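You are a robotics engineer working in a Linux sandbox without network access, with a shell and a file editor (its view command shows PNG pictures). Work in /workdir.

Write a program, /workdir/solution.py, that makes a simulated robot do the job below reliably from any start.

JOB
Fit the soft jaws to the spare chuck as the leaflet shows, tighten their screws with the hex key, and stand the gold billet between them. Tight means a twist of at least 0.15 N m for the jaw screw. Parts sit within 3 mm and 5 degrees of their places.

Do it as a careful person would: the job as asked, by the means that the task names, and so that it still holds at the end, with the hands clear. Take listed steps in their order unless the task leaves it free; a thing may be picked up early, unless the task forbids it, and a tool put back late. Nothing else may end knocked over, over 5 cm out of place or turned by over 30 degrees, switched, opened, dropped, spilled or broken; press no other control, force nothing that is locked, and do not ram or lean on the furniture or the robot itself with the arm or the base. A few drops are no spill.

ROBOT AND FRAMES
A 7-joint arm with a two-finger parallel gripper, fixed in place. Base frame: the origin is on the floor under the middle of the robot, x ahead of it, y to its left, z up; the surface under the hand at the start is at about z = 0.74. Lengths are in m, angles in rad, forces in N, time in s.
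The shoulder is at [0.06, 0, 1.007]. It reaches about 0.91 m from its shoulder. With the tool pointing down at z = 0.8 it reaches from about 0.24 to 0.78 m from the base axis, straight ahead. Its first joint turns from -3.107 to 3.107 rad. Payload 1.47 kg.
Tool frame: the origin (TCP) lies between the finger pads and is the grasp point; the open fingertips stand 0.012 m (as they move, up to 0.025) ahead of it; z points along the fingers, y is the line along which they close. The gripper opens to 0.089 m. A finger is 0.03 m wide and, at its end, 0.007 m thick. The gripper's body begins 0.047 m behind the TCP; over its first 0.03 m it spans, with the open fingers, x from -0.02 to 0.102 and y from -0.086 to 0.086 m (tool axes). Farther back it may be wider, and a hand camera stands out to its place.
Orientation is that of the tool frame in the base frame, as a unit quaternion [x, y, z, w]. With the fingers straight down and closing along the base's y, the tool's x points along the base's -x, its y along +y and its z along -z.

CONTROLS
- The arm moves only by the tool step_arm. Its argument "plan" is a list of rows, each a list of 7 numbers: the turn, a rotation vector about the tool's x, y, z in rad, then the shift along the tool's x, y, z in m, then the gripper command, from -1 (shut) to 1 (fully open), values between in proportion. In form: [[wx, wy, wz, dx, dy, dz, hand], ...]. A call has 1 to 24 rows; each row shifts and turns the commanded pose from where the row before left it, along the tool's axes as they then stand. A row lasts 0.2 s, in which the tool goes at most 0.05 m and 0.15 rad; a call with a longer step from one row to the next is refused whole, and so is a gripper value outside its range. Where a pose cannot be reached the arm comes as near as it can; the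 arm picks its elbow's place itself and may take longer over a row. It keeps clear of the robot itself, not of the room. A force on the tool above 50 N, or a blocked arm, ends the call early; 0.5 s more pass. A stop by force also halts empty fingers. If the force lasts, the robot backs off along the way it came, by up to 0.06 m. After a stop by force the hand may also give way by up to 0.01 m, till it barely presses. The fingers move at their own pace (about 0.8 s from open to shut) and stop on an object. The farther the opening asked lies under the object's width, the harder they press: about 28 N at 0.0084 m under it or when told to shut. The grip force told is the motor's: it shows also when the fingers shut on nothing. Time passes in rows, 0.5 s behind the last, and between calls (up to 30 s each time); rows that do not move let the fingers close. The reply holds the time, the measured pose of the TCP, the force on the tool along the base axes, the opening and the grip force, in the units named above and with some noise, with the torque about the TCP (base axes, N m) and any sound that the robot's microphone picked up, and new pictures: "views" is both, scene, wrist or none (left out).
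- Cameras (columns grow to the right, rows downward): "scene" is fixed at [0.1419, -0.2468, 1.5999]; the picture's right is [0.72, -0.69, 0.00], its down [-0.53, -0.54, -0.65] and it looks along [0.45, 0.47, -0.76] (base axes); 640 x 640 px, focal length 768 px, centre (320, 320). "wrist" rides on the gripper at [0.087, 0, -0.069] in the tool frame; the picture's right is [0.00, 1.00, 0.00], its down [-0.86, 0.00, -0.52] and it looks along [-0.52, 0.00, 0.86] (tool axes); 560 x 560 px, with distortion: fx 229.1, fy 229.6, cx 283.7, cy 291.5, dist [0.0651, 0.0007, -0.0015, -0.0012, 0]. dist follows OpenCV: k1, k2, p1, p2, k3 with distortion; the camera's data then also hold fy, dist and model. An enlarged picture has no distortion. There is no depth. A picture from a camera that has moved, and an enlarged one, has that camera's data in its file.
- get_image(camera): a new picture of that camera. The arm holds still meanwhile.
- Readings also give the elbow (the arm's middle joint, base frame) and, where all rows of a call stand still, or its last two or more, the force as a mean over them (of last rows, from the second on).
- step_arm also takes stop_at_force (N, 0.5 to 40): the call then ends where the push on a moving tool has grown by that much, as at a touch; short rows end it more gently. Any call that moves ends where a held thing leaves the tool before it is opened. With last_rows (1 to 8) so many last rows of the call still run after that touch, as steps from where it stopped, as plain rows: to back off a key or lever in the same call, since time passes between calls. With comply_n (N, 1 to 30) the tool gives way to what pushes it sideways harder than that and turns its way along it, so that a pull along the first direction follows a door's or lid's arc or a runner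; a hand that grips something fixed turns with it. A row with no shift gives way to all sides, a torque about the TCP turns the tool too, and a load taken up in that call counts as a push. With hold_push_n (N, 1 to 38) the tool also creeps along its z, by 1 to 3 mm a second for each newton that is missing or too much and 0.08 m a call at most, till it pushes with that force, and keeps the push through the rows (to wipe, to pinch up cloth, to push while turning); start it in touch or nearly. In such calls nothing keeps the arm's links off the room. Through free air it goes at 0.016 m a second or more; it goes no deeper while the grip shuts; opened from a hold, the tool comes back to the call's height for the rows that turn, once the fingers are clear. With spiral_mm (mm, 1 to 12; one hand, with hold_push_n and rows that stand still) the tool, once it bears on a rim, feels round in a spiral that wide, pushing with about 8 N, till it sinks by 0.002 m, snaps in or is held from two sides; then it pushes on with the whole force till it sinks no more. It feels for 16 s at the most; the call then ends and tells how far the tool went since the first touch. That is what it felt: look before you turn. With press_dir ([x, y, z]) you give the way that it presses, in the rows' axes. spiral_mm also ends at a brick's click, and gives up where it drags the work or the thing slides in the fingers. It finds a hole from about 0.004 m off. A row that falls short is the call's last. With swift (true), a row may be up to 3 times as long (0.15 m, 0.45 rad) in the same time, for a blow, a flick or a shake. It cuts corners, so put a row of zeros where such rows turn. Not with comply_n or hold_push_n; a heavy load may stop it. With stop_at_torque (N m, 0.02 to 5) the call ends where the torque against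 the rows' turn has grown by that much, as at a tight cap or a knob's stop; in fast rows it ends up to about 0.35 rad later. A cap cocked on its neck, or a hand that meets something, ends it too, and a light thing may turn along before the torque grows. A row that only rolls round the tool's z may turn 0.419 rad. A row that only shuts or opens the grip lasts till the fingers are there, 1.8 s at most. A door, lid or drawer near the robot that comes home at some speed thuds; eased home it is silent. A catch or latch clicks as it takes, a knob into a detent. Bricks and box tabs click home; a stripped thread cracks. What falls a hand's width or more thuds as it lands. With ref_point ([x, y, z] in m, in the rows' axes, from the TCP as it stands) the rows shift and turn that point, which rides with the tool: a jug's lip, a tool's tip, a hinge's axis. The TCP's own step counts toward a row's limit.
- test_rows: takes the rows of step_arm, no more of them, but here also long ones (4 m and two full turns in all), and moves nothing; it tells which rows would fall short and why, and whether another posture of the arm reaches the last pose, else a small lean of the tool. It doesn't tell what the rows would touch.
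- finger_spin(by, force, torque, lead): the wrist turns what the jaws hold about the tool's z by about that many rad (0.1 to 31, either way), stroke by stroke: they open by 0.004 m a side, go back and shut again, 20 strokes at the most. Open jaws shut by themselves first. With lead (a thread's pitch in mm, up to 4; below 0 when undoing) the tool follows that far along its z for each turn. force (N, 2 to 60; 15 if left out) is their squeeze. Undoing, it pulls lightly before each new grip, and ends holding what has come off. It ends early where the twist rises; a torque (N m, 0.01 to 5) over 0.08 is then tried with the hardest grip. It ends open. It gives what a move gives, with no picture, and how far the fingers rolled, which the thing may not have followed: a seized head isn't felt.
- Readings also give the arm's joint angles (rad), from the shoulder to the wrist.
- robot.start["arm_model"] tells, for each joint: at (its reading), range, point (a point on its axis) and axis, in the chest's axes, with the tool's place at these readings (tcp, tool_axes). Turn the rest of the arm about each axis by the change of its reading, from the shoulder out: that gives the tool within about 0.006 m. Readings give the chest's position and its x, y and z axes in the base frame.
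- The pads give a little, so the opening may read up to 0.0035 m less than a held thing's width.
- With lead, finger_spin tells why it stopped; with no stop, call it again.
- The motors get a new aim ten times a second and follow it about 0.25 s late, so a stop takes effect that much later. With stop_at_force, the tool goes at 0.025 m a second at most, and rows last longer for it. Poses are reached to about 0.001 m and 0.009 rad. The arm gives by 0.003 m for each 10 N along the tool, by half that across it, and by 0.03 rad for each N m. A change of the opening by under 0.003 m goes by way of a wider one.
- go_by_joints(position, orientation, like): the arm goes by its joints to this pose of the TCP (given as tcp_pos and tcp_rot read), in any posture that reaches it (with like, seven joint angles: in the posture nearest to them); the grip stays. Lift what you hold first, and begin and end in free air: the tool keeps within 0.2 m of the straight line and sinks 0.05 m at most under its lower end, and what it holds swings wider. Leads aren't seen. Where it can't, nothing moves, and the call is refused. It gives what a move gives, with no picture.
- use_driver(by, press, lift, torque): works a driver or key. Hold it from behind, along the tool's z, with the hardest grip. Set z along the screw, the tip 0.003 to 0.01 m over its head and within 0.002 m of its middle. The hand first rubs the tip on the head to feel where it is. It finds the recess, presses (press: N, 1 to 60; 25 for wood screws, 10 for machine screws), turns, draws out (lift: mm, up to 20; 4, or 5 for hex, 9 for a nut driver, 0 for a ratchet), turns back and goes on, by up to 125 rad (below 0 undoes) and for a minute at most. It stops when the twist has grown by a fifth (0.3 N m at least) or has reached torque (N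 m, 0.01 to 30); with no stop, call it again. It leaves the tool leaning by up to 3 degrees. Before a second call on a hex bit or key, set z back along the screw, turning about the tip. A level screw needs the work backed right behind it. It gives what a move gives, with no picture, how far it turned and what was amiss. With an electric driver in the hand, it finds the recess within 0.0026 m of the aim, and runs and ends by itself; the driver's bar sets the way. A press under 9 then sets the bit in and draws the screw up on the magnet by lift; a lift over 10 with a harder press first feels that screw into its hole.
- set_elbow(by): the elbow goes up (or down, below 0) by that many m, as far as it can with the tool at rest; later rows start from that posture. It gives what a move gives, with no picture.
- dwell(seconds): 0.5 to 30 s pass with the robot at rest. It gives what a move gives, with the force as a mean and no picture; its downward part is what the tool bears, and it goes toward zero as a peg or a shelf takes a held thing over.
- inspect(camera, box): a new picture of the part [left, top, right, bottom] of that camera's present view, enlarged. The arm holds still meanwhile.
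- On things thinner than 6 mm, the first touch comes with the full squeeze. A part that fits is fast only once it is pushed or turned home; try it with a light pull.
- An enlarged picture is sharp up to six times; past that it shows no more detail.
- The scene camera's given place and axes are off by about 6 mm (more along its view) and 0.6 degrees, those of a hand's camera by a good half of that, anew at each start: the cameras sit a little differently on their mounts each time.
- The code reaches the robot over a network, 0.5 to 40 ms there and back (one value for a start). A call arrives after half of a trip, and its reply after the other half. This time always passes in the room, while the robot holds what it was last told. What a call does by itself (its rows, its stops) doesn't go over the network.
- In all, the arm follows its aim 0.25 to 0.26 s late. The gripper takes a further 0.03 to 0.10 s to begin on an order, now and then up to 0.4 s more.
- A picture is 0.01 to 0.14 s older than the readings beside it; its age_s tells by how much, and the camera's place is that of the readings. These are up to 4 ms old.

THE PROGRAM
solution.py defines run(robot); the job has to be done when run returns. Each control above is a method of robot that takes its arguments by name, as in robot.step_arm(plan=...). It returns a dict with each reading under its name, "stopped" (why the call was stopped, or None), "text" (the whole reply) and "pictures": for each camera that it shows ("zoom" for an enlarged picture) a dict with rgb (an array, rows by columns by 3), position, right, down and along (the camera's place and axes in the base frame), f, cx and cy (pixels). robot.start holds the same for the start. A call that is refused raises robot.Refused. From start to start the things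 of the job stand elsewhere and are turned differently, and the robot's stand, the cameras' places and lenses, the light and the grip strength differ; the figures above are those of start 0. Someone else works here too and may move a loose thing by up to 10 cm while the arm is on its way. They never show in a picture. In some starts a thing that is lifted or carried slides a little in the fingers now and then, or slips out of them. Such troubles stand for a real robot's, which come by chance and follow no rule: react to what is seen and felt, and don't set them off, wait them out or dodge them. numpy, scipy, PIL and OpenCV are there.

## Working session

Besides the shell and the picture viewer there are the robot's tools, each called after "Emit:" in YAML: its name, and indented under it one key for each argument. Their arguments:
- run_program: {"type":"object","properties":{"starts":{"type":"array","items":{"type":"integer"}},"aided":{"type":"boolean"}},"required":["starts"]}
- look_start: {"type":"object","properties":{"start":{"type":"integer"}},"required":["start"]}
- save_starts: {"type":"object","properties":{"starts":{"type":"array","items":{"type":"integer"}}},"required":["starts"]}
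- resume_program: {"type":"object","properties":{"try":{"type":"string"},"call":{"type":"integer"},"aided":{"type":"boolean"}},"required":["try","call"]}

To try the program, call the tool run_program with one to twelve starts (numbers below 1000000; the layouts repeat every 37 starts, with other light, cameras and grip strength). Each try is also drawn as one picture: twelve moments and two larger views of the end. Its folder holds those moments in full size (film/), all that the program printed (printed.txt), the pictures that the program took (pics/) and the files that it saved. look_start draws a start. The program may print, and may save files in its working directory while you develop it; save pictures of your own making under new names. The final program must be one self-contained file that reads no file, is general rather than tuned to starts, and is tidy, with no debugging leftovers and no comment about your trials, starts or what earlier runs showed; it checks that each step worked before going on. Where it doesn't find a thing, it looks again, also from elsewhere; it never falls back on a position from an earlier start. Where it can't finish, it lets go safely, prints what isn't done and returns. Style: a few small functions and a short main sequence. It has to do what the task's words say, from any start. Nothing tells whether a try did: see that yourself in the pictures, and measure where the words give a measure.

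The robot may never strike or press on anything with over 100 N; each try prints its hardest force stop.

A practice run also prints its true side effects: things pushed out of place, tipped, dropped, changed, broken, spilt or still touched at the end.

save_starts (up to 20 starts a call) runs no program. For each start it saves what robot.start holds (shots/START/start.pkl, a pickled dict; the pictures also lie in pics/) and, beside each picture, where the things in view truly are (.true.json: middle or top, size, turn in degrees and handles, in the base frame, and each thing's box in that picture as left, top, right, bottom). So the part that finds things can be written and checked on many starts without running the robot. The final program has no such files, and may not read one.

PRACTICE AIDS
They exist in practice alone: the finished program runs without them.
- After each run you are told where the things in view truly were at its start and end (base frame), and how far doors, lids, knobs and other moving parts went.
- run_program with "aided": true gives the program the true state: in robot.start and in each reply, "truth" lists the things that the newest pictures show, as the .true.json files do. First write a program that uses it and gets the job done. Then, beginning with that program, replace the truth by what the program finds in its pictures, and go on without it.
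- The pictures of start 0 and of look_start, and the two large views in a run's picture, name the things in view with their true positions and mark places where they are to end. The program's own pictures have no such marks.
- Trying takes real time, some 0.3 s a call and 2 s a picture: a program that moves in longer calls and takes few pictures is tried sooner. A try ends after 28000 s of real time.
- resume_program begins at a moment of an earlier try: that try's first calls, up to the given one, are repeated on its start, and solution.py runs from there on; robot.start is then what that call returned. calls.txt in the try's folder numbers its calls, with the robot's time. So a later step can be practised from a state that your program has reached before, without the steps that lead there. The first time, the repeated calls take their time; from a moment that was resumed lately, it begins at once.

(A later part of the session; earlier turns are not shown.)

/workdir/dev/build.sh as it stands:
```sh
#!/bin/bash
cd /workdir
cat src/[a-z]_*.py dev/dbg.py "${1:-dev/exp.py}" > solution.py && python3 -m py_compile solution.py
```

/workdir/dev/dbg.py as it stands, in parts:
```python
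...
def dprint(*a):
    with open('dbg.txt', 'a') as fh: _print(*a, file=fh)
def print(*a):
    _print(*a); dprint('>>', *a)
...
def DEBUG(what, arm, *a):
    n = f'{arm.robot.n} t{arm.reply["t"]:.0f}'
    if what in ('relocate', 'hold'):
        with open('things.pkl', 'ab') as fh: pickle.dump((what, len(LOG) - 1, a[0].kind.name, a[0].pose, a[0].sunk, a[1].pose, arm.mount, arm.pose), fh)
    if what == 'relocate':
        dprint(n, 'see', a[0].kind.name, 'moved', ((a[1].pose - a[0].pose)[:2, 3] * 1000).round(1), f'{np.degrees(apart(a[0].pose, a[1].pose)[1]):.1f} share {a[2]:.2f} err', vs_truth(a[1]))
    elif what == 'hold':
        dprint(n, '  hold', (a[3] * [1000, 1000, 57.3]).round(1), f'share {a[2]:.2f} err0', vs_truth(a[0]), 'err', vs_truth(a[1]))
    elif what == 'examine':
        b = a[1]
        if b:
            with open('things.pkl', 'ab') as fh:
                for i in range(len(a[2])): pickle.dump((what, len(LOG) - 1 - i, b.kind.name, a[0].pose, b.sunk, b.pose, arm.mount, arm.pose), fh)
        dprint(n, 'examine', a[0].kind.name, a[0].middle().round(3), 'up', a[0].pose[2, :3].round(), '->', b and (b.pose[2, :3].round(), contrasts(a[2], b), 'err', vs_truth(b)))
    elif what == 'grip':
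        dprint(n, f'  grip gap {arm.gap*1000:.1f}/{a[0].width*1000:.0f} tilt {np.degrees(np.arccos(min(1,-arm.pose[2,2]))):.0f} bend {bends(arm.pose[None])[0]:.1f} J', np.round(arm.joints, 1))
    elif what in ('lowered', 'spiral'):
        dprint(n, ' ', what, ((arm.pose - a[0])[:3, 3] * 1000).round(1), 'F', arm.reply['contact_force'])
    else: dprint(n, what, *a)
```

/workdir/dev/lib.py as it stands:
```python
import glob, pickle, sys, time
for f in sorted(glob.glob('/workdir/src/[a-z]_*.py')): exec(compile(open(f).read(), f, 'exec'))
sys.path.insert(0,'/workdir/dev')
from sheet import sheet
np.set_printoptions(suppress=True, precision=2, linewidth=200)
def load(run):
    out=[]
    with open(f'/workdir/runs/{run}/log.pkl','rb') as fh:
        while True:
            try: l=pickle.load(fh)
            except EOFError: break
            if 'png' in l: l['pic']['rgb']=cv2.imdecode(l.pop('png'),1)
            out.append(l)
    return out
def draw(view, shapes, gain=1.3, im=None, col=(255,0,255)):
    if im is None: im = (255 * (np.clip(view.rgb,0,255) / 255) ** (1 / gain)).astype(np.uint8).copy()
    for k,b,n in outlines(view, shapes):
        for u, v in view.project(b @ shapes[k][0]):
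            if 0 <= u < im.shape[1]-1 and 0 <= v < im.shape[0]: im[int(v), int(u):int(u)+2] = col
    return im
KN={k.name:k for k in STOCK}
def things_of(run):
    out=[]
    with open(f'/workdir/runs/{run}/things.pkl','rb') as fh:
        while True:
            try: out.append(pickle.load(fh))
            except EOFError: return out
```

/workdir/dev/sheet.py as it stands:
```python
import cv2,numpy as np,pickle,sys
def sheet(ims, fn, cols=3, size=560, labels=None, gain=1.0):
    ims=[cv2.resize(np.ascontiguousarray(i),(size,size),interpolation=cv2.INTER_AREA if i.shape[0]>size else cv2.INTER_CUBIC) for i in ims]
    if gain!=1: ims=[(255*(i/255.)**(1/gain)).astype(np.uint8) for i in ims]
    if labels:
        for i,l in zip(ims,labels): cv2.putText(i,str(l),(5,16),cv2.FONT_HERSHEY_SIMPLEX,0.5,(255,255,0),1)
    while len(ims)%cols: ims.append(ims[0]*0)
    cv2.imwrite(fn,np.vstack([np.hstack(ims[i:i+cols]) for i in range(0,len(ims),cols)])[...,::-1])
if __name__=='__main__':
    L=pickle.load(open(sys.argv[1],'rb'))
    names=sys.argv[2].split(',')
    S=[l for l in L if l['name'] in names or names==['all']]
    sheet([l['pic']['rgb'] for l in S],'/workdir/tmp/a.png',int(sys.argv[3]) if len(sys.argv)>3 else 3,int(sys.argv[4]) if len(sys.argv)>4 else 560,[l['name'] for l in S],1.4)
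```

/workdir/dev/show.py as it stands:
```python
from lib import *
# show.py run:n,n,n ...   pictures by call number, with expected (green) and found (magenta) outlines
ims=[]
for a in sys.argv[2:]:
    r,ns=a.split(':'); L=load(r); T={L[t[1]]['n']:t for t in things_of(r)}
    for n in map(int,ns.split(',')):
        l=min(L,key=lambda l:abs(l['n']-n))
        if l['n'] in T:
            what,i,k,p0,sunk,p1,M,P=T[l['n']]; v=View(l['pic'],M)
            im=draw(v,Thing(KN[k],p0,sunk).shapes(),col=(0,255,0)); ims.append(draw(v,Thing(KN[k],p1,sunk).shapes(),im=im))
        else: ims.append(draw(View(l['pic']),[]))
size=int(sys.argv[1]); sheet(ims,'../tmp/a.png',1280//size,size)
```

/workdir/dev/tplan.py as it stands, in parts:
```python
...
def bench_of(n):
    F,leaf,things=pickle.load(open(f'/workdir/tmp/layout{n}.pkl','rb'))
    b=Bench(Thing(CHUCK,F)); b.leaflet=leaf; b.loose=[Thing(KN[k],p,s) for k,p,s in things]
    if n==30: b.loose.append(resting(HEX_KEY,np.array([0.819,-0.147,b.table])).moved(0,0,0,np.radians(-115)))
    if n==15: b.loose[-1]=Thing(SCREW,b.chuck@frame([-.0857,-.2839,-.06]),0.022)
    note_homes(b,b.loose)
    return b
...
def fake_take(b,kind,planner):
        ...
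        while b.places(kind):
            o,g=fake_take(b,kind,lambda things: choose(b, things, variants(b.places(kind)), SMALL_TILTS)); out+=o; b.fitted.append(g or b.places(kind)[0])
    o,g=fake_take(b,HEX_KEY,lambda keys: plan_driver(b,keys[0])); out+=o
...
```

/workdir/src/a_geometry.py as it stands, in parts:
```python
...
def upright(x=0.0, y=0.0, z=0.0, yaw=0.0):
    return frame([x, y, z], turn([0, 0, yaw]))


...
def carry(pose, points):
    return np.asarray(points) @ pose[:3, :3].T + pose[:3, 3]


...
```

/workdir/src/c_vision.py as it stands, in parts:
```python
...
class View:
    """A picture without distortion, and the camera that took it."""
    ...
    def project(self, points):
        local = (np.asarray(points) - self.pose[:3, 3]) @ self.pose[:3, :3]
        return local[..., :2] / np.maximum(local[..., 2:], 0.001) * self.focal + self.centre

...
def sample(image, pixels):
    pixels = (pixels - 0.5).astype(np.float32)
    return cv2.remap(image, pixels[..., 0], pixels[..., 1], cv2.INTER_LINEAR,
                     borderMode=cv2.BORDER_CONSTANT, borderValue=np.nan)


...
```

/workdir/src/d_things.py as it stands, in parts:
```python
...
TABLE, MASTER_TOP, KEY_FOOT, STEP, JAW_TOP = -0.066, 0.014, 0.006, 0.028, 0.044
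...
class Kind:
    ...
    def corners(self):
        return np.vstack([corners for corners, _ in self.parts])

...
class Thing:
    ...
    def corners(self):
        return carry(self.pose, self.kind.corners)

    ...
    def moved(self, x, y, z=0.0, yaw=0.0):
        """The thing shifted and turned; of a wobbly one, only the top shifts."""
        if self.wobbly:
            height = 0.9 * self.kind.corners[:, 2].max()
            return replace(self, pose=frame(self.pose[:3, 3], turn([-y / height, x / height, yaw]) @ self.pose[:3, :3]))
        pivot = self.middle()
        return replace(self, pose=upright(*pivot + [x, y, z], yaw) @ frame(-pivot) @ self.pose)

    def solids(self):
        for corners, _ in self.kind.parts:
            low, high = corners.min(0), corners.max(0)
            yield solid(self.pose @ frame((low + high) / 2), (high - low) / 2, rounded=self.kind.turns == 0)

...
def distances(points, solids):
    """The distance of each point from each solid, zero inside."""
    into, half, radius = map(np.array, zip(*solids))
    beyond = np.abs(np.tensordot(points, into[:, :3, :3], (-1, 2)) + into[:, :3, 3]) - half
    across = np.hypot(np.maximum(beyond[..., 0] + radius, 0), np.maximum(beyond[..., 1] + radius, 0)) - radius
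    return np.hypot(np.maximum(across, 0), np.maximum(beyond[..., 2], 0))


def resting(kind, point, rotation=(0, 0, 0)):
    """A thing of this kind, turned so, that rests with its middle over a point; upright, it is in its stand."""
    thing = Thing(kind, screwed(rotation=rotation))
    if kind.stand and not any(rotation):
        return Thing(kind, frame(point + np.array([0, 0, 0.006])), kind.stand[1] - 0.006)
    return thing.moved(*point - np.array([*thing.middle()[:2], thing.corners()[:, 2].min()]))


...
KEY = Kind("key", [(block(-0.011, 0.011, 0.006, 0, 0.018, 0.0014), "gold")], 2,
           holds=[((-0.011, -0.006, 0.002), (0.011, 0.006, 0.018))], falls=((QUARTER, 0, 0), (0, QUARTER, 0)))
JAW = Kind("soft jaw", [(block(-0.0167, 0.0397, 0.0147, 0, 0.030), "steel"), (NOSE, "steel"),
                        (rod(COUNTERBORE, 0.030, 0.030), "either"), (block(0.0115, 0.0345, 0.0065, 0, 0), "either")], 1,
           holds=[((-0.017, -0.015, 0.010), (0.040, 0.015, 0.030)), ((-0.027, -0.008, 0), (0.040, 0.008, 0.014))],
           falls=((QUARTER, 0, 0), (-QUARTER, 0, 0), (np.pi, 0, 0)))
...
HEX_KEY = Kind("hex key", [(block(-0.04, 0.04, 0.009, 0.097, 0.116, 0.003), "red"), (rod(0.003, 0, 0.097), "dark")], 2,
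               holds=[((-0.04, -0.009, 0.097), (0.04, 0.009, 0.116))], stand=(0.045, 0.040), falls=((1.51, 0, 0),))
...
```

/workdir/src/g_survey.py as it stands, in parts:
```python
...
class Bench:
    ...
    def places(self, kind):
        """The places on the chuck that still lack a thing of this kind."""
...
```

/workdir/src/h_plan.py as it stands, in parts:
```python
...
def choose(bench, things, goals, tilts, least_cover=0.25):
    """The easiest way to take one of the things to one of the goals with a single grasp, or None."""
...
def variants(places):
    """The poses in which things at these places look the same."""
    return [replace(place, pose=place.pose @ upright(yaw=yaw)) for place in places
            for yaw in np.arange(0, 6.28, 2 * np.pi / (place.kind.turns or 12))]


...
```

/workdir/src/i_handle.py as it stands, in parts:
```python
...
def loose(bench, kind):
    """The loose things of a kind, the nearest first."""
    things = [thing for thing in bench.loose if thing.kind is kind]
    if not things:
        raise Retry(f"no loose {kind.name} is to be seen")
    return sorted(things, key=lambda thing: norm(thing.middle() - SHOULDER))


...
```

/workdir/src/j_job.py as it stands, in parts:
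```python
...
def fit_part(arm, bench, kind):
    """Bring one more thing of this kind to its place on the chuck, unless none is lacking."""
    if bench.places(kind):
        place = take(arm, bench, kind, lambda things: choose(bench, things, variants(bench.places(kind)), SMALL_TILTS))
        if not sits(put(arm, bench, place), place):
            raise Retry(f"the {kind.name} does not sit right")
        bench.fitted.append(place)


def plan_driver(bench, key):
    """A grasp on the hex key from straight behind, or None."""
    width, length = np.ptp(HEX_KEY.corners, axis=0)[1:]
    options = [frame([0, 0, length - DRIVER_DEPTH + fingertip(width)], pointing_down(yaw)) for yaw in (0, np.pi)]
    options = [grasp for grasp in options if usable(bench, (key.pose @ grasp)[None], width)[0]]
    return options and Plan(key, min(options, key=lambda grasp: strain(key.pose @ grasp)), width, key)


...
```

```bash
cd /workdir && sed -i 's/variants(bench.places(kind)), SMALL_TILTS))/variants(bench.places(kind)), SMALL_TILTS, 0.35))/' src/j_job.py && sed -i 's/variants(b.places(kind)), SMALL_TILTS))/variants(b.places(kind)), SMALL_TILTS, 0.35))/' dev/tplan.py && cd dev && cat > tfall.py <<'E'
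from tplan import *
rng=np.random.default_rng(int(sys.argv[1]))
for kind in [KN[k] for k in sys.argv[2:]]:
  for fall in kind.falls:
    for trial in range(3):
        b=bench_of(int(rng.integers(37))); t=time.time()
        b.loose=[th for th in b.loose if th.kind is not kind and (th.kind not in (KEY,JAW) or kind is KEY)]
        while True:
            side=1 if kind in (KEY,JAW) else -1
            p=carry(b.chuck,[rng.uniform(-.15,.1),side*rng.uniform(0.1,0.3),TABLE]); th=resting(kind,p,fall).moved(0,0,0,rng.uniform(0,6.28))
            if distances(th.corners()+[0,0,.002],b.solids()[1:]).min()>0.002: break
        b.loose.append(th)
        pl=(lambda keys: plan_driver(b,keys[0])) if kind is HEX_KEY else (lambda things: choose(b, things, variants(b.places(kind)), SMALL_TILTS,0.35))
        print(kind.name,np.round(fall,1),((inv(b.chuck)@th.pose)[:2,3]*1000).round(),fake_take(b,kind,pl)[0],f'{time.time()-t:.0f}s',flush=True)
E
(OMP_NUM_THREADS=1 timeout 500 python3 tfall.py 1 "soft jaw" billet > ../tmp/p1.txt 2>&1 &) ; OMP_NUM_THREADS=1 timeout 500 python3 tfall.py 2 key screw "hex key" > ../tmp/p2.txt 2>&1; sleep 30; cat ../tmp/p1.txt ../tmp/p2.txt; ./build.sh
```

```text
soft jaw [1.6 0.  0. ] [ 86. 145.] sof[S t5/5 w67 d16 c0 b41] sof[S t60/7 w67 d30 c23 b48] sof25  22s
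soft jaw [1.6 0.  0. ] [-62. 197.] sof[S t60/7 w67 d30 c23 b52] sof25  9s
soft jaw [1.6 0.  0. ] [ -2. 176.] sof[S t5/62 w67 d19 c23 b44] sof25  8s
soft jaw [-1.6  0.   0. ] [-67. 176.] sof[S t60/7 w67 d30 c23 b48] sof25  23s
soft jaw [-1.6  0.   0. ] [-105.  137.] sof[S t5/62 w67 d16 c23 b47] sof25  16s
soft jaw [-1.6  0.   0. ] [-66. 189.] sof[S t60/7 w67 d30 c23 b53] sof25  16s
soft jaw [3.1 0.  0. ] [ 37. 209.] sof[S t35/33 w67 d11 c22 b50] sof[S t5/62 w67 d16 c23 b48] sof25  32s
soft jaw [3.1 0.  0. ] [-104.  295.] sof[S t60/30 w67 d16 c0 b50] sof[S t60/7 w67 d30 c23 b64] sof25  39s
key [1.6 0.  0. ] [-80. 270.] key[S t5/62 w22 d0 c23 b53] key8  12s
key [1.6 0.  0. ] [ -8. 249.] key[S t0/0 w22 d8 c0 b45] key[S t5/62 w22 d0 c23 b55] key8  13s
key [1.6 0.  0. ] [-78. 223.] key[S t5/62 w22 d0 c23 b49] key8  11s
key [0.  1.6 0. ] [-108.  194.] key[S t55/12 w12 d17 c23 b47] key8  8s
key [0.  1.6 0. ] [  0. 297.] key[S t15/15 w12 d11 c0 b33] key[S t5/62 w12 d1 c23 b53] key8  15s
key [0.  1.6 0. ] [-47. 130.] key[S t55/12 w12 d17 c23 b55] key8  16s
screw [0.  1.5 0. ] [  92. -246.] scr[S t41/45 w13 d14 c0 b27] scr10  9s
screw [0.  1.5 0. ] [  89. -174.] FAIL(screw r0.611)  21s
screw [0.  1.5 0. ] [-138. -156.] scr[S t1/1 w13 d4 c4 b30] scr[S t61/25 w13 d13 c0 b68] scr10  20s
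hex key [1.5 0.  0. ] [   2. -324.] hex[S t23/2 w80 d-2 c18 b44] hex[S t40/50 w80 d18 c0 b26] hex32  10s
hex key [1.5 0.  0. ] [ -70. -125.] hex[S t32/55 w80 d14 c0 b29] hex32  2s
hex key [1.5 0.  0. ] [  22. -236.] hex[S t3/3 w80 d9 c3 b42] hex[S t2/2 w80 d10 c3 b52] hex[S t2/2 w80 d10 c3 b52] hex[S t2/2 w80 d10 c3 b52] FAIL(hex key r0.606)  12s
```

Emit:
run_program:
  starts: [1,11,17,0]
  aided: true

```text
start 1: the program ran to its end; ended at 1808 s after 668 calls; force stops 0; side effects: none; picture: runs/021_start1/film.png
truly, at the start (base frame, m): brass drive key middle [0.42, 0.369, 0.749], turned 61.0 degrees; soft jaw middle [0.702, 0.386, 0.755], turned 17.0 degrees; brass drive key middle [0.533, 0.423, 0.749], turned -13.0 degrees; soft jaw middle [0.611, 0.442, 0.755], turned -34.0 degrees; brass drive key middle [0.516, 0.459, 0.749], turned -8.0 degrees; soft jaw middle [0.547, 0.572, 0.755], turned 2.0 degrees; anodized setting billet middle [0.705, 0.04, 0.77], turned 9.0 degrees; jaw screw middle [0.562, 0.052, 0.767], turned -57.0 degrees; jaw screw middle [0.587, 0.014, 0.767], turned -57.0 degrees; jaw screw middle [0.612, -0.025, 0.767], turned -57.0 degrees; screw rack middle [0.587, 0.014, 0.754], turned -57.0 degrees
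truly, at the end (base frame, m): soft jaw middle [0.636, 0.22, 0.835], turned 0.0 degrees; soft jaw middle [0.567, 0.18, 0.835], turned -120.0 degrees; soft jaw middle [0.567, 0.26, 0.835], turned 120.0 degrees; anodized setting billet middle [0.59, 0.221, 0.864], turned -27.0 degrees; jaw screw middle [0.63, 0.22, 0.832], turned -65.0 degrees; jaw screw middle [0.57, 0.255, 0.832], turned -58.0 degrees; jaw screw middle [0.57, 0.186, 0.832], turned -92.0 degrees; red-handled hex key middle [0.716, -0.045, 0.804], turned -109.0 degrees; screw rack middle [0.587, 0.014, 0.754], turned -57.0 degrees; key holder middle [0.717, -0.043, 0.76], turned -109.0 degrees
the soft jaw is not where it should be; trying again
stopped in row 8: the held thing left the tool; the commanded pose is now the measured one; trying again
the hex key did not go into its place; trying again

start 11: the program crashed; ended at 2815 s after 1041 calls; force stops 0; side effects: jaw key is still touched; picture: runs/021_start11/film.png
truly, at the start (base frame, m): brass drive key middle [0.565, 0.166, 0.749], turned 9.0 degrees; soft jaw middle [0.721, 0.22, 0.755], turned -9.0 degrees; brass drive key middle [0.645, 0.263, 0.749], turned -20.0 degrees; soft jaw middle [0.731, 0.275, 0.755], turned 0.0 degrees; brass drive key middle [0.601, 0.294, 0.749], turned 108.0 degrees; soft jaw middle [0.73, 0.33, 0.755], turned 1.0 degrees; anodized setting billet middle [0.73, -0.167, 0.77], turned -155.0 degrees; jaw screw middle [0.614, -0.211, 0.767], turned -66.0 degrees; jaw screw middle [0.632, -0.253, 0.767], turned -66.0 degrees; jaw screw middle [0.651, -0.295, 0.767], turned -66.0 degrees; screw rack middle [0.632, -0.253, 0.754], turned -66.0 degrees
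truly, at the end (base frame, m): soft jaw middle [0.736, 0.021, 0.835], turned 0.0 degrees; soft jaw middle [0.667, -0.019, 0.835], turned -121.0 degrees; soft jaw middle [0.667, 0.061, 0.835], turned 120.0 degrees; anodized setting billet middle [0.73, -0.167, 0.77], turned -155.0 degrees; jaw screw middle [0.73, 0.02, 0.832], turned -12.0 degrees; jaw screw middle [0.67, 0.055, 0.832], turned -39.0 degrees; jaw screw middle [0.67, -0.014, 0.832], turned -65.0 degrees; red-handled hex key middle [0.645, -0.298, 0.846], turned -80.0 degrees; screw rack middle [0.689, -0.336, 0.754], turned -65.0 degrees; key holder middle [0.838, -0.259, 0.76], turned -129.0 degrees
the soft jaw did not come up; trying again
the fingers met something on the way to the screw; trying again
the hex key did not go into its place; trying again
the hex key did not go into its place; trying again
the hex key did not go into its place; trying again
a screw does not come tight; trying again
the hex key did not go into its place; trying again
the hex key did not go into its place; trying again
the hex key did not go into its place; trying again
the hex key did not go into its place; trying again
the hex key did not go into its place; trying again
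the hex key did not go into its place; trying again
the arm fell short; trying again
Traceback (most recent call last):
  File "solution.py", line 1203, in run
    _run(Spy(robot))
    ~~~~^^^^^^^^^^^^
  File "solution.py", line 1142, in run
    persist(arm, bench, tighten, screw)
    ~~~~~~~^^^^^^^^^^^^^^^^^^^^^^^^^^^^
  File "solution.py", line 1131, in persist
    raise Unfinished("a step failed again and again")
<run_path>.Unfinished: a step failed again and again

start 17: the program ran to its end; ended at 1864 s after 748 calls; force stops 0; side effects: none; picture: runs/021_start17/film.png
truly, at the start (base frame, m): brass drive key middle [0.465, 0.398, 0.749], turned 8.0 degrees; soft jaw middle [0.601, 0.466, 0.755], turned -17.0 degrees; brass drive key middle [0.582, 0.556, 0.749], turned 2.0 degrees; soft jaw middle [0.672, 0.547, 0.755], turned 4.0 degrees; brass drive key middle [0.414, 0.545, 0.749], turned 43.0 degrees; soft jaw middle [0.621, 0.648, 0.755], turned -10.0 degrees; anodized setting billet middle [0.64, 0.058, 0.77], turned -85.0 degrees; jaw screw middle [0.501, 0.071, 0.767], turned -93.0 degrees; jaw screw middle [0.499, 0.025, 0.767], turned -93.0 degrees; jaw screw middle [0.497, -0.021, 0.767], turned -93.0 degrees; screw rack middle [0.499, 0.025, 0.754], turned -93.0 degrees
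truly, at the end (base frame, m): soft jaw middle [0.636, 0.27, 0.835], turned 0.0 degrees; soft jaw middle [0.567, 0.31, 0.835], turned 120.0 degrees; soft jaw middle [0.566, 0.231, 0.835], turned -120.0 degrees; anodized setting billet middle [0.59, 0.27, 0.864], turned -68.0 degrees; jaw screw middle [0.57, 0.305, 0.832], turned -100.0 degrees; jaw screw middle [0.63, 0.27, 0.832], turned -96.0 degrees; jaw screw middle [0.57, 0.236, 0.832], turned -70.0 degrees; red-handled hex key middle [0.552, -0.139, 0.804], turned -98.0 degrees; screw rack middle [0.499, 0.025, 0.754], turned -93.0 degrees; key holder middle [0.551, -0.14, 0.76], turned -98.0 degrees
the fingers met something on the way to the soft jaw; trying again

start 0: the program crashed; ended at 860 s after 564 calls; force stops 0; side effects: none; picture: runs/021_start0/film.png
truly, at the start (base frame, m): brass drive key middle [0.555, 0.365, 0.749], turned -109.0 degrees; soft jaw middle [0.635, 0.329, 0.755], turned 17.0 degrees; brass drive key middle [0.461, 0.37, 0.749], turned -32.0 degrees; soft jaw middle [0.806, 0.417, 0.755], turned -2.0 degrees; brass drive key middle [0.713, 0.339, 0.749], turned -1.0 degrees; soft jaw middle [0.661, 0.432, 0.755], turned 13.0 degrees; anodized setting billet middle [0.716, -0.028, 0.77], turned -66.0 degrees; jaw screw middle [0.545, -0.023, 0.767], turned -67.0 degrees; jaw screw middle [0.564, -0.065, 0.767], turned -67.0 degrees; jaw screw middle [0.582, -0.107, 0.767], turned -67.0 degrees
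truly, at the end (base frame, m): soft jaw middle [0.687, 0.17, 0.835], turned 0.0 degrees; soft jaw middle [0.616, 0.13, 0.835], turned -118.0 degrees; soft jaw middle [0.617, 0.211, 0.835], turned 120.0 degrees; anodized setting billet middle [0.716, -0.028, 0.77], turned -66.0 degrees; jaw screw middle [0.62, 0.205, 0.84], turned -36.0 degrees; jaw screw middle [0.62, 0.136, 0.84], turned -72.0 degrees; jaw screw middle [0.68, 0.17, 0.84], turned -45.0 degrees
stopped in row 5: the held thing left the tool; the commanded pose is now the measured one; trying again
no clear way; trying again
no clear way; trying again
no clear way; trying again
no clear way; trying again
no clear way; trying again
no clear way; trying again
no clear way; trying again
Traceback (most recent call last):
  File "solution.py", line 1203, in run
    _run(Spy(robot))
    ~~~~^^^^^^^^^^^^
  File "solution.py", line 1142, in run
    persist(arm, bench, tighten, screw)
    ~~~~~~~^^^^^^^^^^^^^^^^^^^^^^^^^^^^
  File "solution.py", line 1131, in persist
    raise Unfinished("a step failed again and again")
<run_path>.Unfinished: a step failed again and again
```

```bash
cd /workdir/runs && awk '/hex key/{f=1} f' 021_start17/dbg.txt | grep -v "^contact\|^moment\|^finger\|^grip_\|^joint\|^elbow\|^chest\|^tcp\|^t:\|^$\| driver " | cut -c1-250 | sed 's/; the commanded pose is now the measured one//; s/ J \[.*//' | head -48; grep -m2 -A3 " driver " 021_start17/dbg.txt | cut -c1-300
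```

```text
431 t586 see hex key moved [-0.2 -0.6] 0.4 share 0.92 err [-0.5 -0.4 -0.6  0.2]
438 t594   grip gap 18.0/18 tilt 0 bend 0.8
442 t600   hold [ 1.2 -0.5 -1.1] share 0.79 err0 [ 0.9 -0.  -0.5 -0.4] err [ 1.1  0.1  0.  -0.4]
   [449 t=665.5 use_driver]  {'turned': 8.412} p [0.5688, 0.3031, 0.9711] gap 0.0175
turned: 8.412
453 t672   hold [ 0.4 -0.2 -0.3] share 0.90 err0 [ 0.2  0.7 -0.2  0.4] err [0.4 0.8 0.  0.4]
   [468 t=732.8 use_driver]  {'turned': 4.206} p [0.5682, 0.304, 0.9696] gap 0.0175
turned: 4.206
472 t739   hold [-0.3 -0.1 -0.2] share 0.84 err0 [ 0.8  1.2 -0.5  0.4] err [ 0.4  0.9 -0.3  0.4]
   [482 t=817.6 use_driver]  {'turned': 1.571} p [0.5705, 0.3041, 0.9644] gap 0.0175
turned: 1.571
486 t824   hold [ 0.1 -0.6 -0.1] share 0.85 err0 [ 0.4  0.7 -0.2  0.1] err [0.4 0.7 0.3 0.1]
   [491 t=879.2 use_driver]  {'turned': 6.475} p [0.57, 0.3028, 0.9659] gap 0.0175
turned: 6.475
495 t886   hold [-0.5  1.  -1.1] share 0.91 err0 [ 0.6  1.1  0.5 -0.1] err [-0.6  0.3 -0.4 -0.1]
   [503 t=954.3 use_driver] the bit has found no recess {'turned': 0.0} p [0.5749, 0.3082, 0.9622] gap 0.0175
mean force: [-0.2, -0.17, 2.65]
507 t958   hold [ 0.6 -0.7  0.5] share 0.83 err0 [-0.4 -0.2 -0.6  0.2] err [0.5 0.4 0.  0.2]
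   [522 t=997.5 use_driver] the twist has grown {'turned': 2.234} p [0.5698, 0.3051, 0.956] gap 0.0179
turned: 2.234
stoppe
526 t1003   hold [-0.1 -0.2 -0.4] share 0.90 err0 [ 0.8  0.3  0.  -0.2] err [ 0.4  0.1  0.3 -0.2]
   [538 t=1076.5 use_driver]  {'turned': 1.065} p [0.629, 0.2685, 0.968] gap 0.0176
turned: 1.065
542 t1083   hold [ 0.2 -0.2  0. ] share 0.87 err0 [ 1.   0.1 -0.5  0.5] err [ 1.2  0.3 -0.4  0.5]
   [551 t=1155.1 use_driver]  {'turned': 4.922} p [0.6283, 0.2683, 0.9665] gap 0.0176
turned: 4.922
555 t1162   hold [ 0.  -0.6 -0.4] share 0.89 err0 [ 1.5  0.9 -0.2  0.4] err [1.3 0.8 0.4 0.4]
   [559 t=1233.3 use_driver]  {'turned': 6.126} p [0.6272, 0.2684, 0.9677] gap 0.0176
turned: 6.126
563 t1240   hold [ 0.2 -0.5 -0.1] share 0.85 err0 [ 0.6  0.8 -0.7  0.1] err [ 0.6  0.8 -0.2  0.1]
   [571 t=1312.8 use_driver]  {'turned': 6.842} p [0.6289, 0.2693, 0.965] gap 0.0176
turned: 6.842
575 t1320   hold [ 0.1 -0.  -0.2] share 0.85 err0 [0.6 1.2 0.2 0.4] err [0.5 1.1 0.2 0.4]
578 t1325   hold [-0.7 -0.1 -0.2] share 0.93 err0 [-0.4 -1.8  0.   0.4] err [-0.2 -0.9  0.1  0.4]
586 t1336   lowered [0.5 0.4 1. ] F [-1.0, 0.1, 0.0]
590 t1339 see hex key moved [-0.9  2.1] 0.0 share 0.99 err [-0.5  0.7 -0.6  0.2]
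594 t1342 see hex key moved [-0.1 -0. ] 0.1 share 0.98 err [-0.6  0.7 -0.6  0.3]
602 t1350   grip gap 17.6/18 tilt 0 bend 0.8
606 t1357   hold [-0.7  2.2 -2.5] share 0.79 err0 [-0.9 -1.1 -0.8  0.4] err [-3.4 -2.7 -3.   0.4]
   [614 t=1414.2 use_driver] it turns freely and follows no thread {'turned': 6.301} p [0.6379, 0.2746, 0.9638] gap 0.0176
turned: 6.301
stopp
618 t1421   hold [ 2.2 -2.5  2.8] share 0.83 err0 [-3.6 -2.3 -2.5  0.1] err [ 0.5  0.3 -0.1  0.1]
   [625 t=1442.7 use_driver] the twist has grown {'turned': 0.559} p [0.6266, 0.2695, 0.9575] gap 0.0182
turned: 0.559
stop
629 t1449   hold [ 0.2 -0.3 -0.1] share 0.81 err0 [ 0.5  0.9 -0.8  0.4] err [ 0.5  1.  -0.5  0.4]
449 t666 driver t: 665.5
tcp_pos: [0.5688, 0.3031, 0.9711]
tcp_rot: [-0.703, 0.711, -0.001, 0.001]
contact_force: [-0.2, 0.4, -0.2]
--
468 t733 driver t: 732.8
tcp_pos: [0.5682, 0.304, 0.9696]
tcp_rot: [-0.686, 0.728, -0.002, -0.004]
contact_force: [0.2, -0.4, -0.6]
```

```bash
cd /workdir/runs && for s in 17 1 11; do echo "== $s"; grep "use_driver\|>>" 021_start$s/dbg.txt | sed 's/; the commanded pose is now the measured one//; s/ gap.*//; s/use_driver\]//; s/^ *\[//; s/{.turned.://; s/} p \[[-0-9.]*, [-0-9.]*,/ z/' | cut -c1-90 | tr '\n' '|'; echo; done; echo; tail -22 021_start0/dbg.txt | cut -c1-200 | head -14; ls 021_start17/pics | tail -1
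```

```text
== 17
>> the fingers met something on the way to the soft jaw; trying again|449 t=665.5    8.412 z 0.9711]|468 t=732.8    4.206 z 0.9696]|482 t=817.6    1.571 z 0.9644]|491 t=879.2    6.475 z 0.9659]|503 t=954.3  the bit has found no recess  0.0 z 0.9622]|522 t=997.5  the twist has grown  2.234 z 0.956]|538 t=1076.5    1.065 z 0.968]|551 t=1155.1    4.922 z 0.9665]|559 t=1233.3    6.126 z 0.9677]|571 t=1312.8    6.842 z 0.965]|614 t=1414.2  it turns freely and follows no thread  6.301 z 0.9638]|625 t=1442.7  the twist has grown  0.559 z 0.9575]|644 t=1524.4    4.049 z 0.9729]|659 t=1599.5    15.307 z 0.9696]|672 t=1669.5    4.398 z 0.9673]|682 t=1743.4  the bit has found no recess  0.0 z 0.9622]|690 t=1793.1  the twist has grown  0.349 z 0.9571]|
== 1
>> the soft jaw is not where it should be; trying again|>> stopped in row 8: the held thing left the tool; trying again|358 t=601.5    8.098 z 0.9725]|371 t=672.3    5.952 z 0.9698]|379 t=734.5    5.428 z 0.9688]|398 t=806.9  the twist has grown  3.683 z 0.9568]|406 t=881.4    5.079 z 0.969]|422 t=952.3    4.398 z 0.9739]|441 t=1021.9    9.32 z 0.9783]|450 t=1072.0  the bit has found no recess  0.0 z 0.9717]|460 t=1122.0  the bit has found no recess  0.0 z 0.9712]|479 t=1200.0  the bit has found no recess  1.414 z 0.9768]|489 t=1283.9  the twist has grown  3.316 z 0.9703]|503 t=1368.8    5.079 z 0.9817]|516 t=1437.2    7.191 z 0.9852]|>> the hex key did not go into its place; trying again|590 t=1620.4    9.146 z 0.9719]|604 t=1703.1    0.541 z 0.9686]|617 t=1748.6  the twist has grown  1.955 z 0.9628]|
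== 11
>> the soft jaw did not come up; trying again|>> the fingers met something on the way to the screw; trying again|411 t=657.3    6.475 z 0.9745]|422 t=727.6    6.475 z 0.9778]|>> the hex key did not go into its place; trying again|>> the hex key did not go into its place; trying again|>> the hex key did not go into its place; trying again|581 t=1055.5  the bit has found no recess  0.0 z 0.9752]|600 t=1099.7  it turns freely and follows no thread  7.208 z 0.9731]|612 t=1159.5  it turns freely and follows no thread  10.734 z 0.9728]|631 t=1241.8    2.269 z 0.9815]|650 t=1322.7  the bit has found no recess  0.0 z 0.98]|669 t=1400.5  the bit has found no recess  0.0 z 0.9796]|688 t=1464.9  it turns freely and follows no thread  9.879 z 0.9801]|729 t=1584.0  the twist has grown  3.63 z 0.9575]|744 t=1655.5    10.367 z 0.9715]|759 t=1722.8    8.081 z 0.9683]|778 t=1793.0    9.32 z 0.9664]|788 t=1850.2  the twist has grown  3.648 z 0.9595]|807 t=1906.7  the bit has found no recess  0.0 z 0.971]|816 t=1949.8  the bit has left its recess  5.969 z 0.9602]|827 t=2013.0    11.048 z 0.9719]|835 t=2082.8    4.904 z 0.9717]|854 t=2163.9  the bit has found no recess  0.0 z 0.9658]|866 t=2255.3    3.508 z 0.9704]|885 t=2326.2  it turns freely and follows no thread  7.173 z 0.9715]|900 t=2404.7    0.367 z 0.9766]|916 t=2483.7  the bit has found no recess  0.0 z 0.9699]|927 t=2524.6  it turns freely and follows no thread  5.777 z 0.9711]|>> a screw does not come tight; trying again|>> the hex key did not go into its place; trying again|>> the hex key did not go into its place; trying again|>> the hex key did not go into its place; trying again|>> the hex key did not go into its place; trying again|>> the hex key did not go into its place; trying again|>> the hex key did not go into its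 place; trying again|>> the arm fell short; trying again|

tcp_pos: [0.629, 0.2039, 0.9914]
tcp_rot: [-0.572, 0.82, -0.013, -0.004]
contact_force: [0.1, 0.7, 0.2]
moment: [-0.03, -0.07, -0.01]
finger_gap: 0.0181
grip_force: 27.7
joint angles: [0.178, 0.471, 0.241, 1.353, -0.14, 1.333, 2.349]
elbow: [0.2326, 0.0449, 1.2462]
chest position: [-0.0001, -0.0, 1.007]
chest axes: [[1.0, 0.0, 0.0], [0.0, 1.0, 0.0], [0.0, 0.0, 1.0]]
turned: 6.859
stopped:
378 t538   hold [ 9.1 -2.  -1.8] share 0.75 err0 [-7.6 -2.2 -2.2 -0.5] err [-1.5  0.1  0.2 -0.5]
   [379 t=539.7 step_arm] stopped in row 5: the held thing left the tool; the commanded pose is now the measured one {'heard': 'thud'} p [0.6143, 0.2023, 1.0087] gap 0.0 J [ 0.   0.4  0.4  1.4 -0.2  1
803_zoom.png
```

```bash
cd /workdir/runs && python3 - <<'E'
import re
p='/workdir/dev/dbg.py'; s=open(p).read()
s=s.replace("    else: dprint(n, what, *a)","    elif what != 'driver': dprint(n, what, *a)")
open(p,'w').write(s)
E
cat > /workdir/dev/lg <<'E'
#!/bin/bash
# lg run from to : debug lines between call numbers
grep -v "^contact\|^moment\|^finger\|^grip_\|^joint\|^elbow\|^chest\|^tcp\|^t:\|^$\| driver \|^turned\|^stop\|^mean\|^st$\|^sto$" /workdir/runs/$1/dbg.txt | sed 's/; the commanded pose is now the measured one//; s/ J \[.*//; s/^ *\[//; s/the tool went since the first touch/went/; s/stopped in row [0-9]*: //; s/it sank and bears again, or is held from two sides/sank/; s/ step_arm\]//; s/; trying again//' | awk -v a=${2:-0} -v b=${3:-99999} '{if ($1+0>0) n=$1+0} n>=a && n<=b' | cut -c1-${4:-150}
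E
chmod +x /workdir/dev/lg; /workdir/dev/lg 021_start11 355 490; /workdir/dev/lg 021_start0 379 430; cd ../dev; python3 show.py 320 021_start11:383,395,426,429 021_start0:378,389,392,410
```

```text
358 t534 see hex key moved [ 1.  -1.1] 1.2 share 0.88 err [-0.2 -0.1 -0.6  0.1]
366 t544   grip gap 80.1/80 tilt 30 bend 0.8
370 t549   hold [0.4 0.  3. ] share 0.97 err0 [ 0.2 -0.3 -0.4  0.6] err [ 2.9  0.1 -0.3  0.6]
379 t556   lowered [ 0.6 -0.9 22. ] F [0.0, -0.3, 1.3]
380 t=564.0 sank {'went': [-0.0005, -0.0041, -0.0222]} p [0.652, -0.2998, 0.8484] gap 0.0801
380 t564   spiral [ 0.1 -5.  -0.3] F [-0.3, 0.8, -0.6]
384 t567 see hex key moved [0. 0.] 3.7 share 0.57 err [ 4.7  2.3 -0.7 -0.6]
388 t573 see hex key moved [0. 0.] 0.9 share 0.89 err [ 4.4  2.6 -0.7  0.2]
394 t580   grip gap 17.9/18 tilt 3 bend 1.2
398 t585   hold [0.8 0.5 1. ] share 0.83 err0 [-1.9 -0.5 -0.6  0.2] err [-0.2 -0.4 -1.1  0.2]
411 t=657.3 use_driver]  {'turned': 6.475} p [0.6679, -0.0142, 0.9745] gap 0.018
415 t664   hold [0.4 1.9 0.1] share 0.77 err0 [0.1 0.4 1.5 0.2] err [ 0.6  0.4 -0.4  0.2]
422 t=727.6 use_driver]  {'turned': 6.475} p [0.6688, -0.0151, 0.9778] gap 0.0181
426 t735   hold [-0.4 10.9 -4.7] share 0.98 err0 [ 1.7 -0.2  9.1  0.3] err [-3.1 -0.5 -1.8  0.3]
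429 t739   hold [ 0.3 -1.9  2.7] share 0.78 err0 [-0.5  2.8 -2.  -0.5] err [-0.1 -0.3  0.  -0.5]
435 t746   lowered [-0.4  0.7 22.6] F [0.5, -0.8, 1.0]
436 t=763.1  {'went': [0.0028, 0.0014, -0.0007]} p [0.6529, -0.2916, 0.8873] gap 0.0181
436 t763   spiral [ 2.9  1.7 21.9] F [-2.7, 0.8, 7.8]
437 t=779.8  {'went': [0.0027, 0.0013, -0.0004]} p [0.6558, -0.2902, 0.8868] gap 0.0181
437 t780   spiral [ 5.8  3.1 21.4] F [-1.3, 0.3, 7.6]
>> the hex key did not go into its place
441 t783   hold [-0.1 -1.  -0.7] share 0.70 err0 [ 0.9 -0.3 -0.8 -0.1] err [ 0.7  0.5  0.2 -0.1]
457 t796   lowered [ 0.6  0.6 22.6] F [-0.2, 0.4, 0.4]
458 t=812.6  {'went': [0.003, 0.0015, -0.0005]} p [0.6537, -0.2911, 0.8862] gap 0.0181
458 t813   spiral [ 3.7  2.3 21.8] F [-0.4, -0.4, 8.0]
459 t=829.3  {'went': [0.0009, -0.0027, -0.0004]} p [0.6547, -0.2938, 0.8858] gap 0.0181
459 t829   spiral [ 4.7 -0.4 21.4] F [0.4, 2.0, 7.6]
>> the hex key did not go into its place
463 t832   hold [-1.2  1.4 -2.4] share 0.83 err0 [-0.2 -0.1 -1.1 -0.1] err [-0.7  3.5 -2.5 -0.1]
479 t846   lowered [ 1.3  0.7 19.9] F [-0.8, 0.1, 0.5]
480 t=862.7  {'went': [0.0004, -0.0035, -0.0005]} p [0.6518, -0.2975, 0.8855] gap 0.0181
480 t863   spiral [ 1.6 -3.  19.6] F [0.6, 1.5, 6.8]
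481 t=879.4  {'went': [0.0013, -0.0019, -0.0006]} p [0.653, -0.2995, 0.8848] gap 0.0181
481 t879   spiral [ 2.8 -5.  18.9] F [1.1, 1.6, 8.0]
>> the hex key did not go into its place
485 t882   hold [ 1.6 -3.9  1.9] share 0.76 err0 [-0.3  2.7 -3.5 -0.1] err [ 0.2 -0.7  0.6 -0. ]
379 t=539.7 the held thing left the tool {'heard': 'thud'} p [0.6143, 0.2023, 1.0087] gap 0.0
>> the held thing left the tool
>> no clear way
>> no clear way
>> no clear way
>> no clear way
>> no clear way
>> no clear way
>> no clear way
```

View /workdir/tmp/a.png

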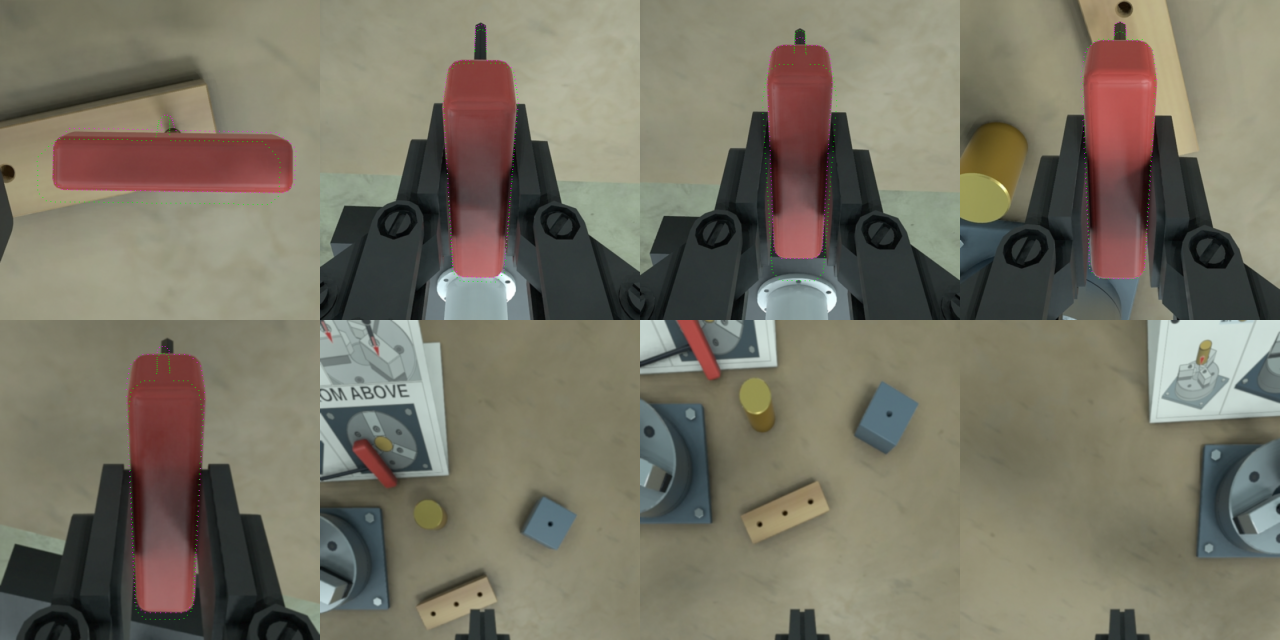

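```bash
cd /workdir/dev && cat > t.py <<'E'
from lib import *
L=load('021_start0'); T=things_of('021_start0'); M=T[0][6]
seen={}
for l in L:
    for t in l['truth'] or []: seen[t['name']]=t
for n in ('screw rack','key holder'): print({k:v for k,v in seen[n].items() if k!='box'})
l=[l for l in L if l['n']>=391][0]; v=View(l['pic'],M); ims=[]
for n,h in (('screw rack',0.768),('key holder',0.78)):
    t=seen[n]; P=upright(*t['centre'][:2],h,np.radians(t['yaw']))
    g=np.stack(np.meshgrid(np.arange(-.08,.08,.00025),np.arange(-.04,.04,.00025),[0]),-1)[:,:,0]
    px=v.project(carry(P,g)); ims.append(np.nan_to_num(np.dstack([sample(v.rgb[...,c].copy(),px) for c in range(3)])).astype(np.uint8))
cv2.imwrite('../tmp/a.png',np.hstack(ims)[...,::-1])
E
python3 t.py; ./lg 021_start11 255 300 | grep -B3 -A1 "met something"; ./lg 021_start17 | grep -B3 -A3 "met something"; ./lg 021_start1 | grep -B4 -A5 "not where\|^>> the held"
```

```text
{'name': 'screw rack', 'centre': [0.564, -0.065, 0.754], 'size': [0.14, 0.05, 0.028], 'yaw': -67.0, 'tilt': 0, 'foot_top_z': [0.74, 0.768]}
{'name': 'key holder', 'centre': [0.703, -0.222, 0.76], 'size': [0.064, 0.064, 0.04], 'yaw': -117.0, 'tilt': 0, 'foot_top_z': [0.74, 0.78]}
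258 t338   lowered [ 0.3 -0.3  0. ] F [0.8, -1.2, 0.5]
262 t341 see soft jaw moved [ 1.2 -0.4] 0.1 share 0.86 err [ 1.2  0.3 -0.6  0.1]
266 t351 see soft jaw moved [ 0.3 -1.1] 1.4 share 0.71 err [ 0.5 -0.5 -0.6 -0.5]
>> the fingers met something on the way to the soft jaw
290 t410 examine soft jaw [0.62 0.65 0.75] up [ 0. -1.  0.] -> (array([0., 0., 1.]), array([0.86, 0.83], dtype=float32), 'err', array([-0.3, -0.1, -0.
294 t422 see soft jaw moved [ 0.1 -0.3] 0.3 share 0.69 err [-0.2 -0.4 -0.6  0.4]
310 t437   grip gap 67.3/67 tilt 55 bend 0.5
110 t167   grip gap 12.0/12 tilt 0 bend 0.9
116 t176   lowered [ 0.5 -0.   0.2] F [0.8, 0.6, 0.5]
120 t180 see key moved [-0.4  0.5] 0.1 share 0.65 err [-0.2  0.5 -0.1  0.1]
124 t184 see soft jaw moved [-11.   -7.2] 13.1 share 0.10 err [ -7.4 -57.6  -0.1  13.6]
>> the soft jaw is not where it should be
146 t245 examine soft jaw [0.61 0.49 0.76] up [0. 0. 1.] -> (array([0., 0., 1.]), array([0.96, 0.86], dtype=float32), 'err', array([-0.3,  0.2, -0.1, 
150 t254 see soft jaw moved [0.9 0.9] 0.7 share 0.83 err [-0.7  0.4 -0.1 -0.5]
156 t260   grip gap 30.1/30 tilt 10 bend 1.0
173 t277   lowered [-0.1 -0.5  0.2] F [-0.1, 0.5, 0.9]
177 t281 see soft jaw moved [-0.5 -0.5] 1.3 share 0.70 err [-0.4 -0.1 -0.1 -1.2]
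--
204 t316 see soft jaw moved [ 1.2 -0.3] 0.2 share 0.98 err [ 0.8  0.2 -0.1  0.3]
208 t323 see soft jaw moved [0.5 0.2] 0.5 share 0.96 err [ 0.2  0.4 -0.1  0.5]
213 t330   grip gap 57.6/57 tilt 10 bend 0.9
215 t=333.4 the held thing left the tool  p [0.4536, 0.3458, 0.8833] gap 0.0
>> the held thing left the tool
238 t391 examine soft jaw [0.52 0.47 0.76] up [0. 0. 1.] -> (array([0., 0., 1.]), array([0.96, 0.97], dtype=float32), 'err', array([ 0.3,  0.4, -0.1, 
242 t402 see soft jaw moved [ 0. -0.] 0.5 share 0.82 err [ 0.3  0.4 -0.1 -0.4]
252 t411   grip gap 29.9/30 tilt 0 bend 0.9
265 t428   lowered [ 0.  -0.5 -0.3] F [-0.5, -0.3, 0.0]
269 t431 see soft jaw moved [ 0.2 -0.4] 0.0 share 0.83 err [-0.1 -0.1 -0.1  0.1]
```

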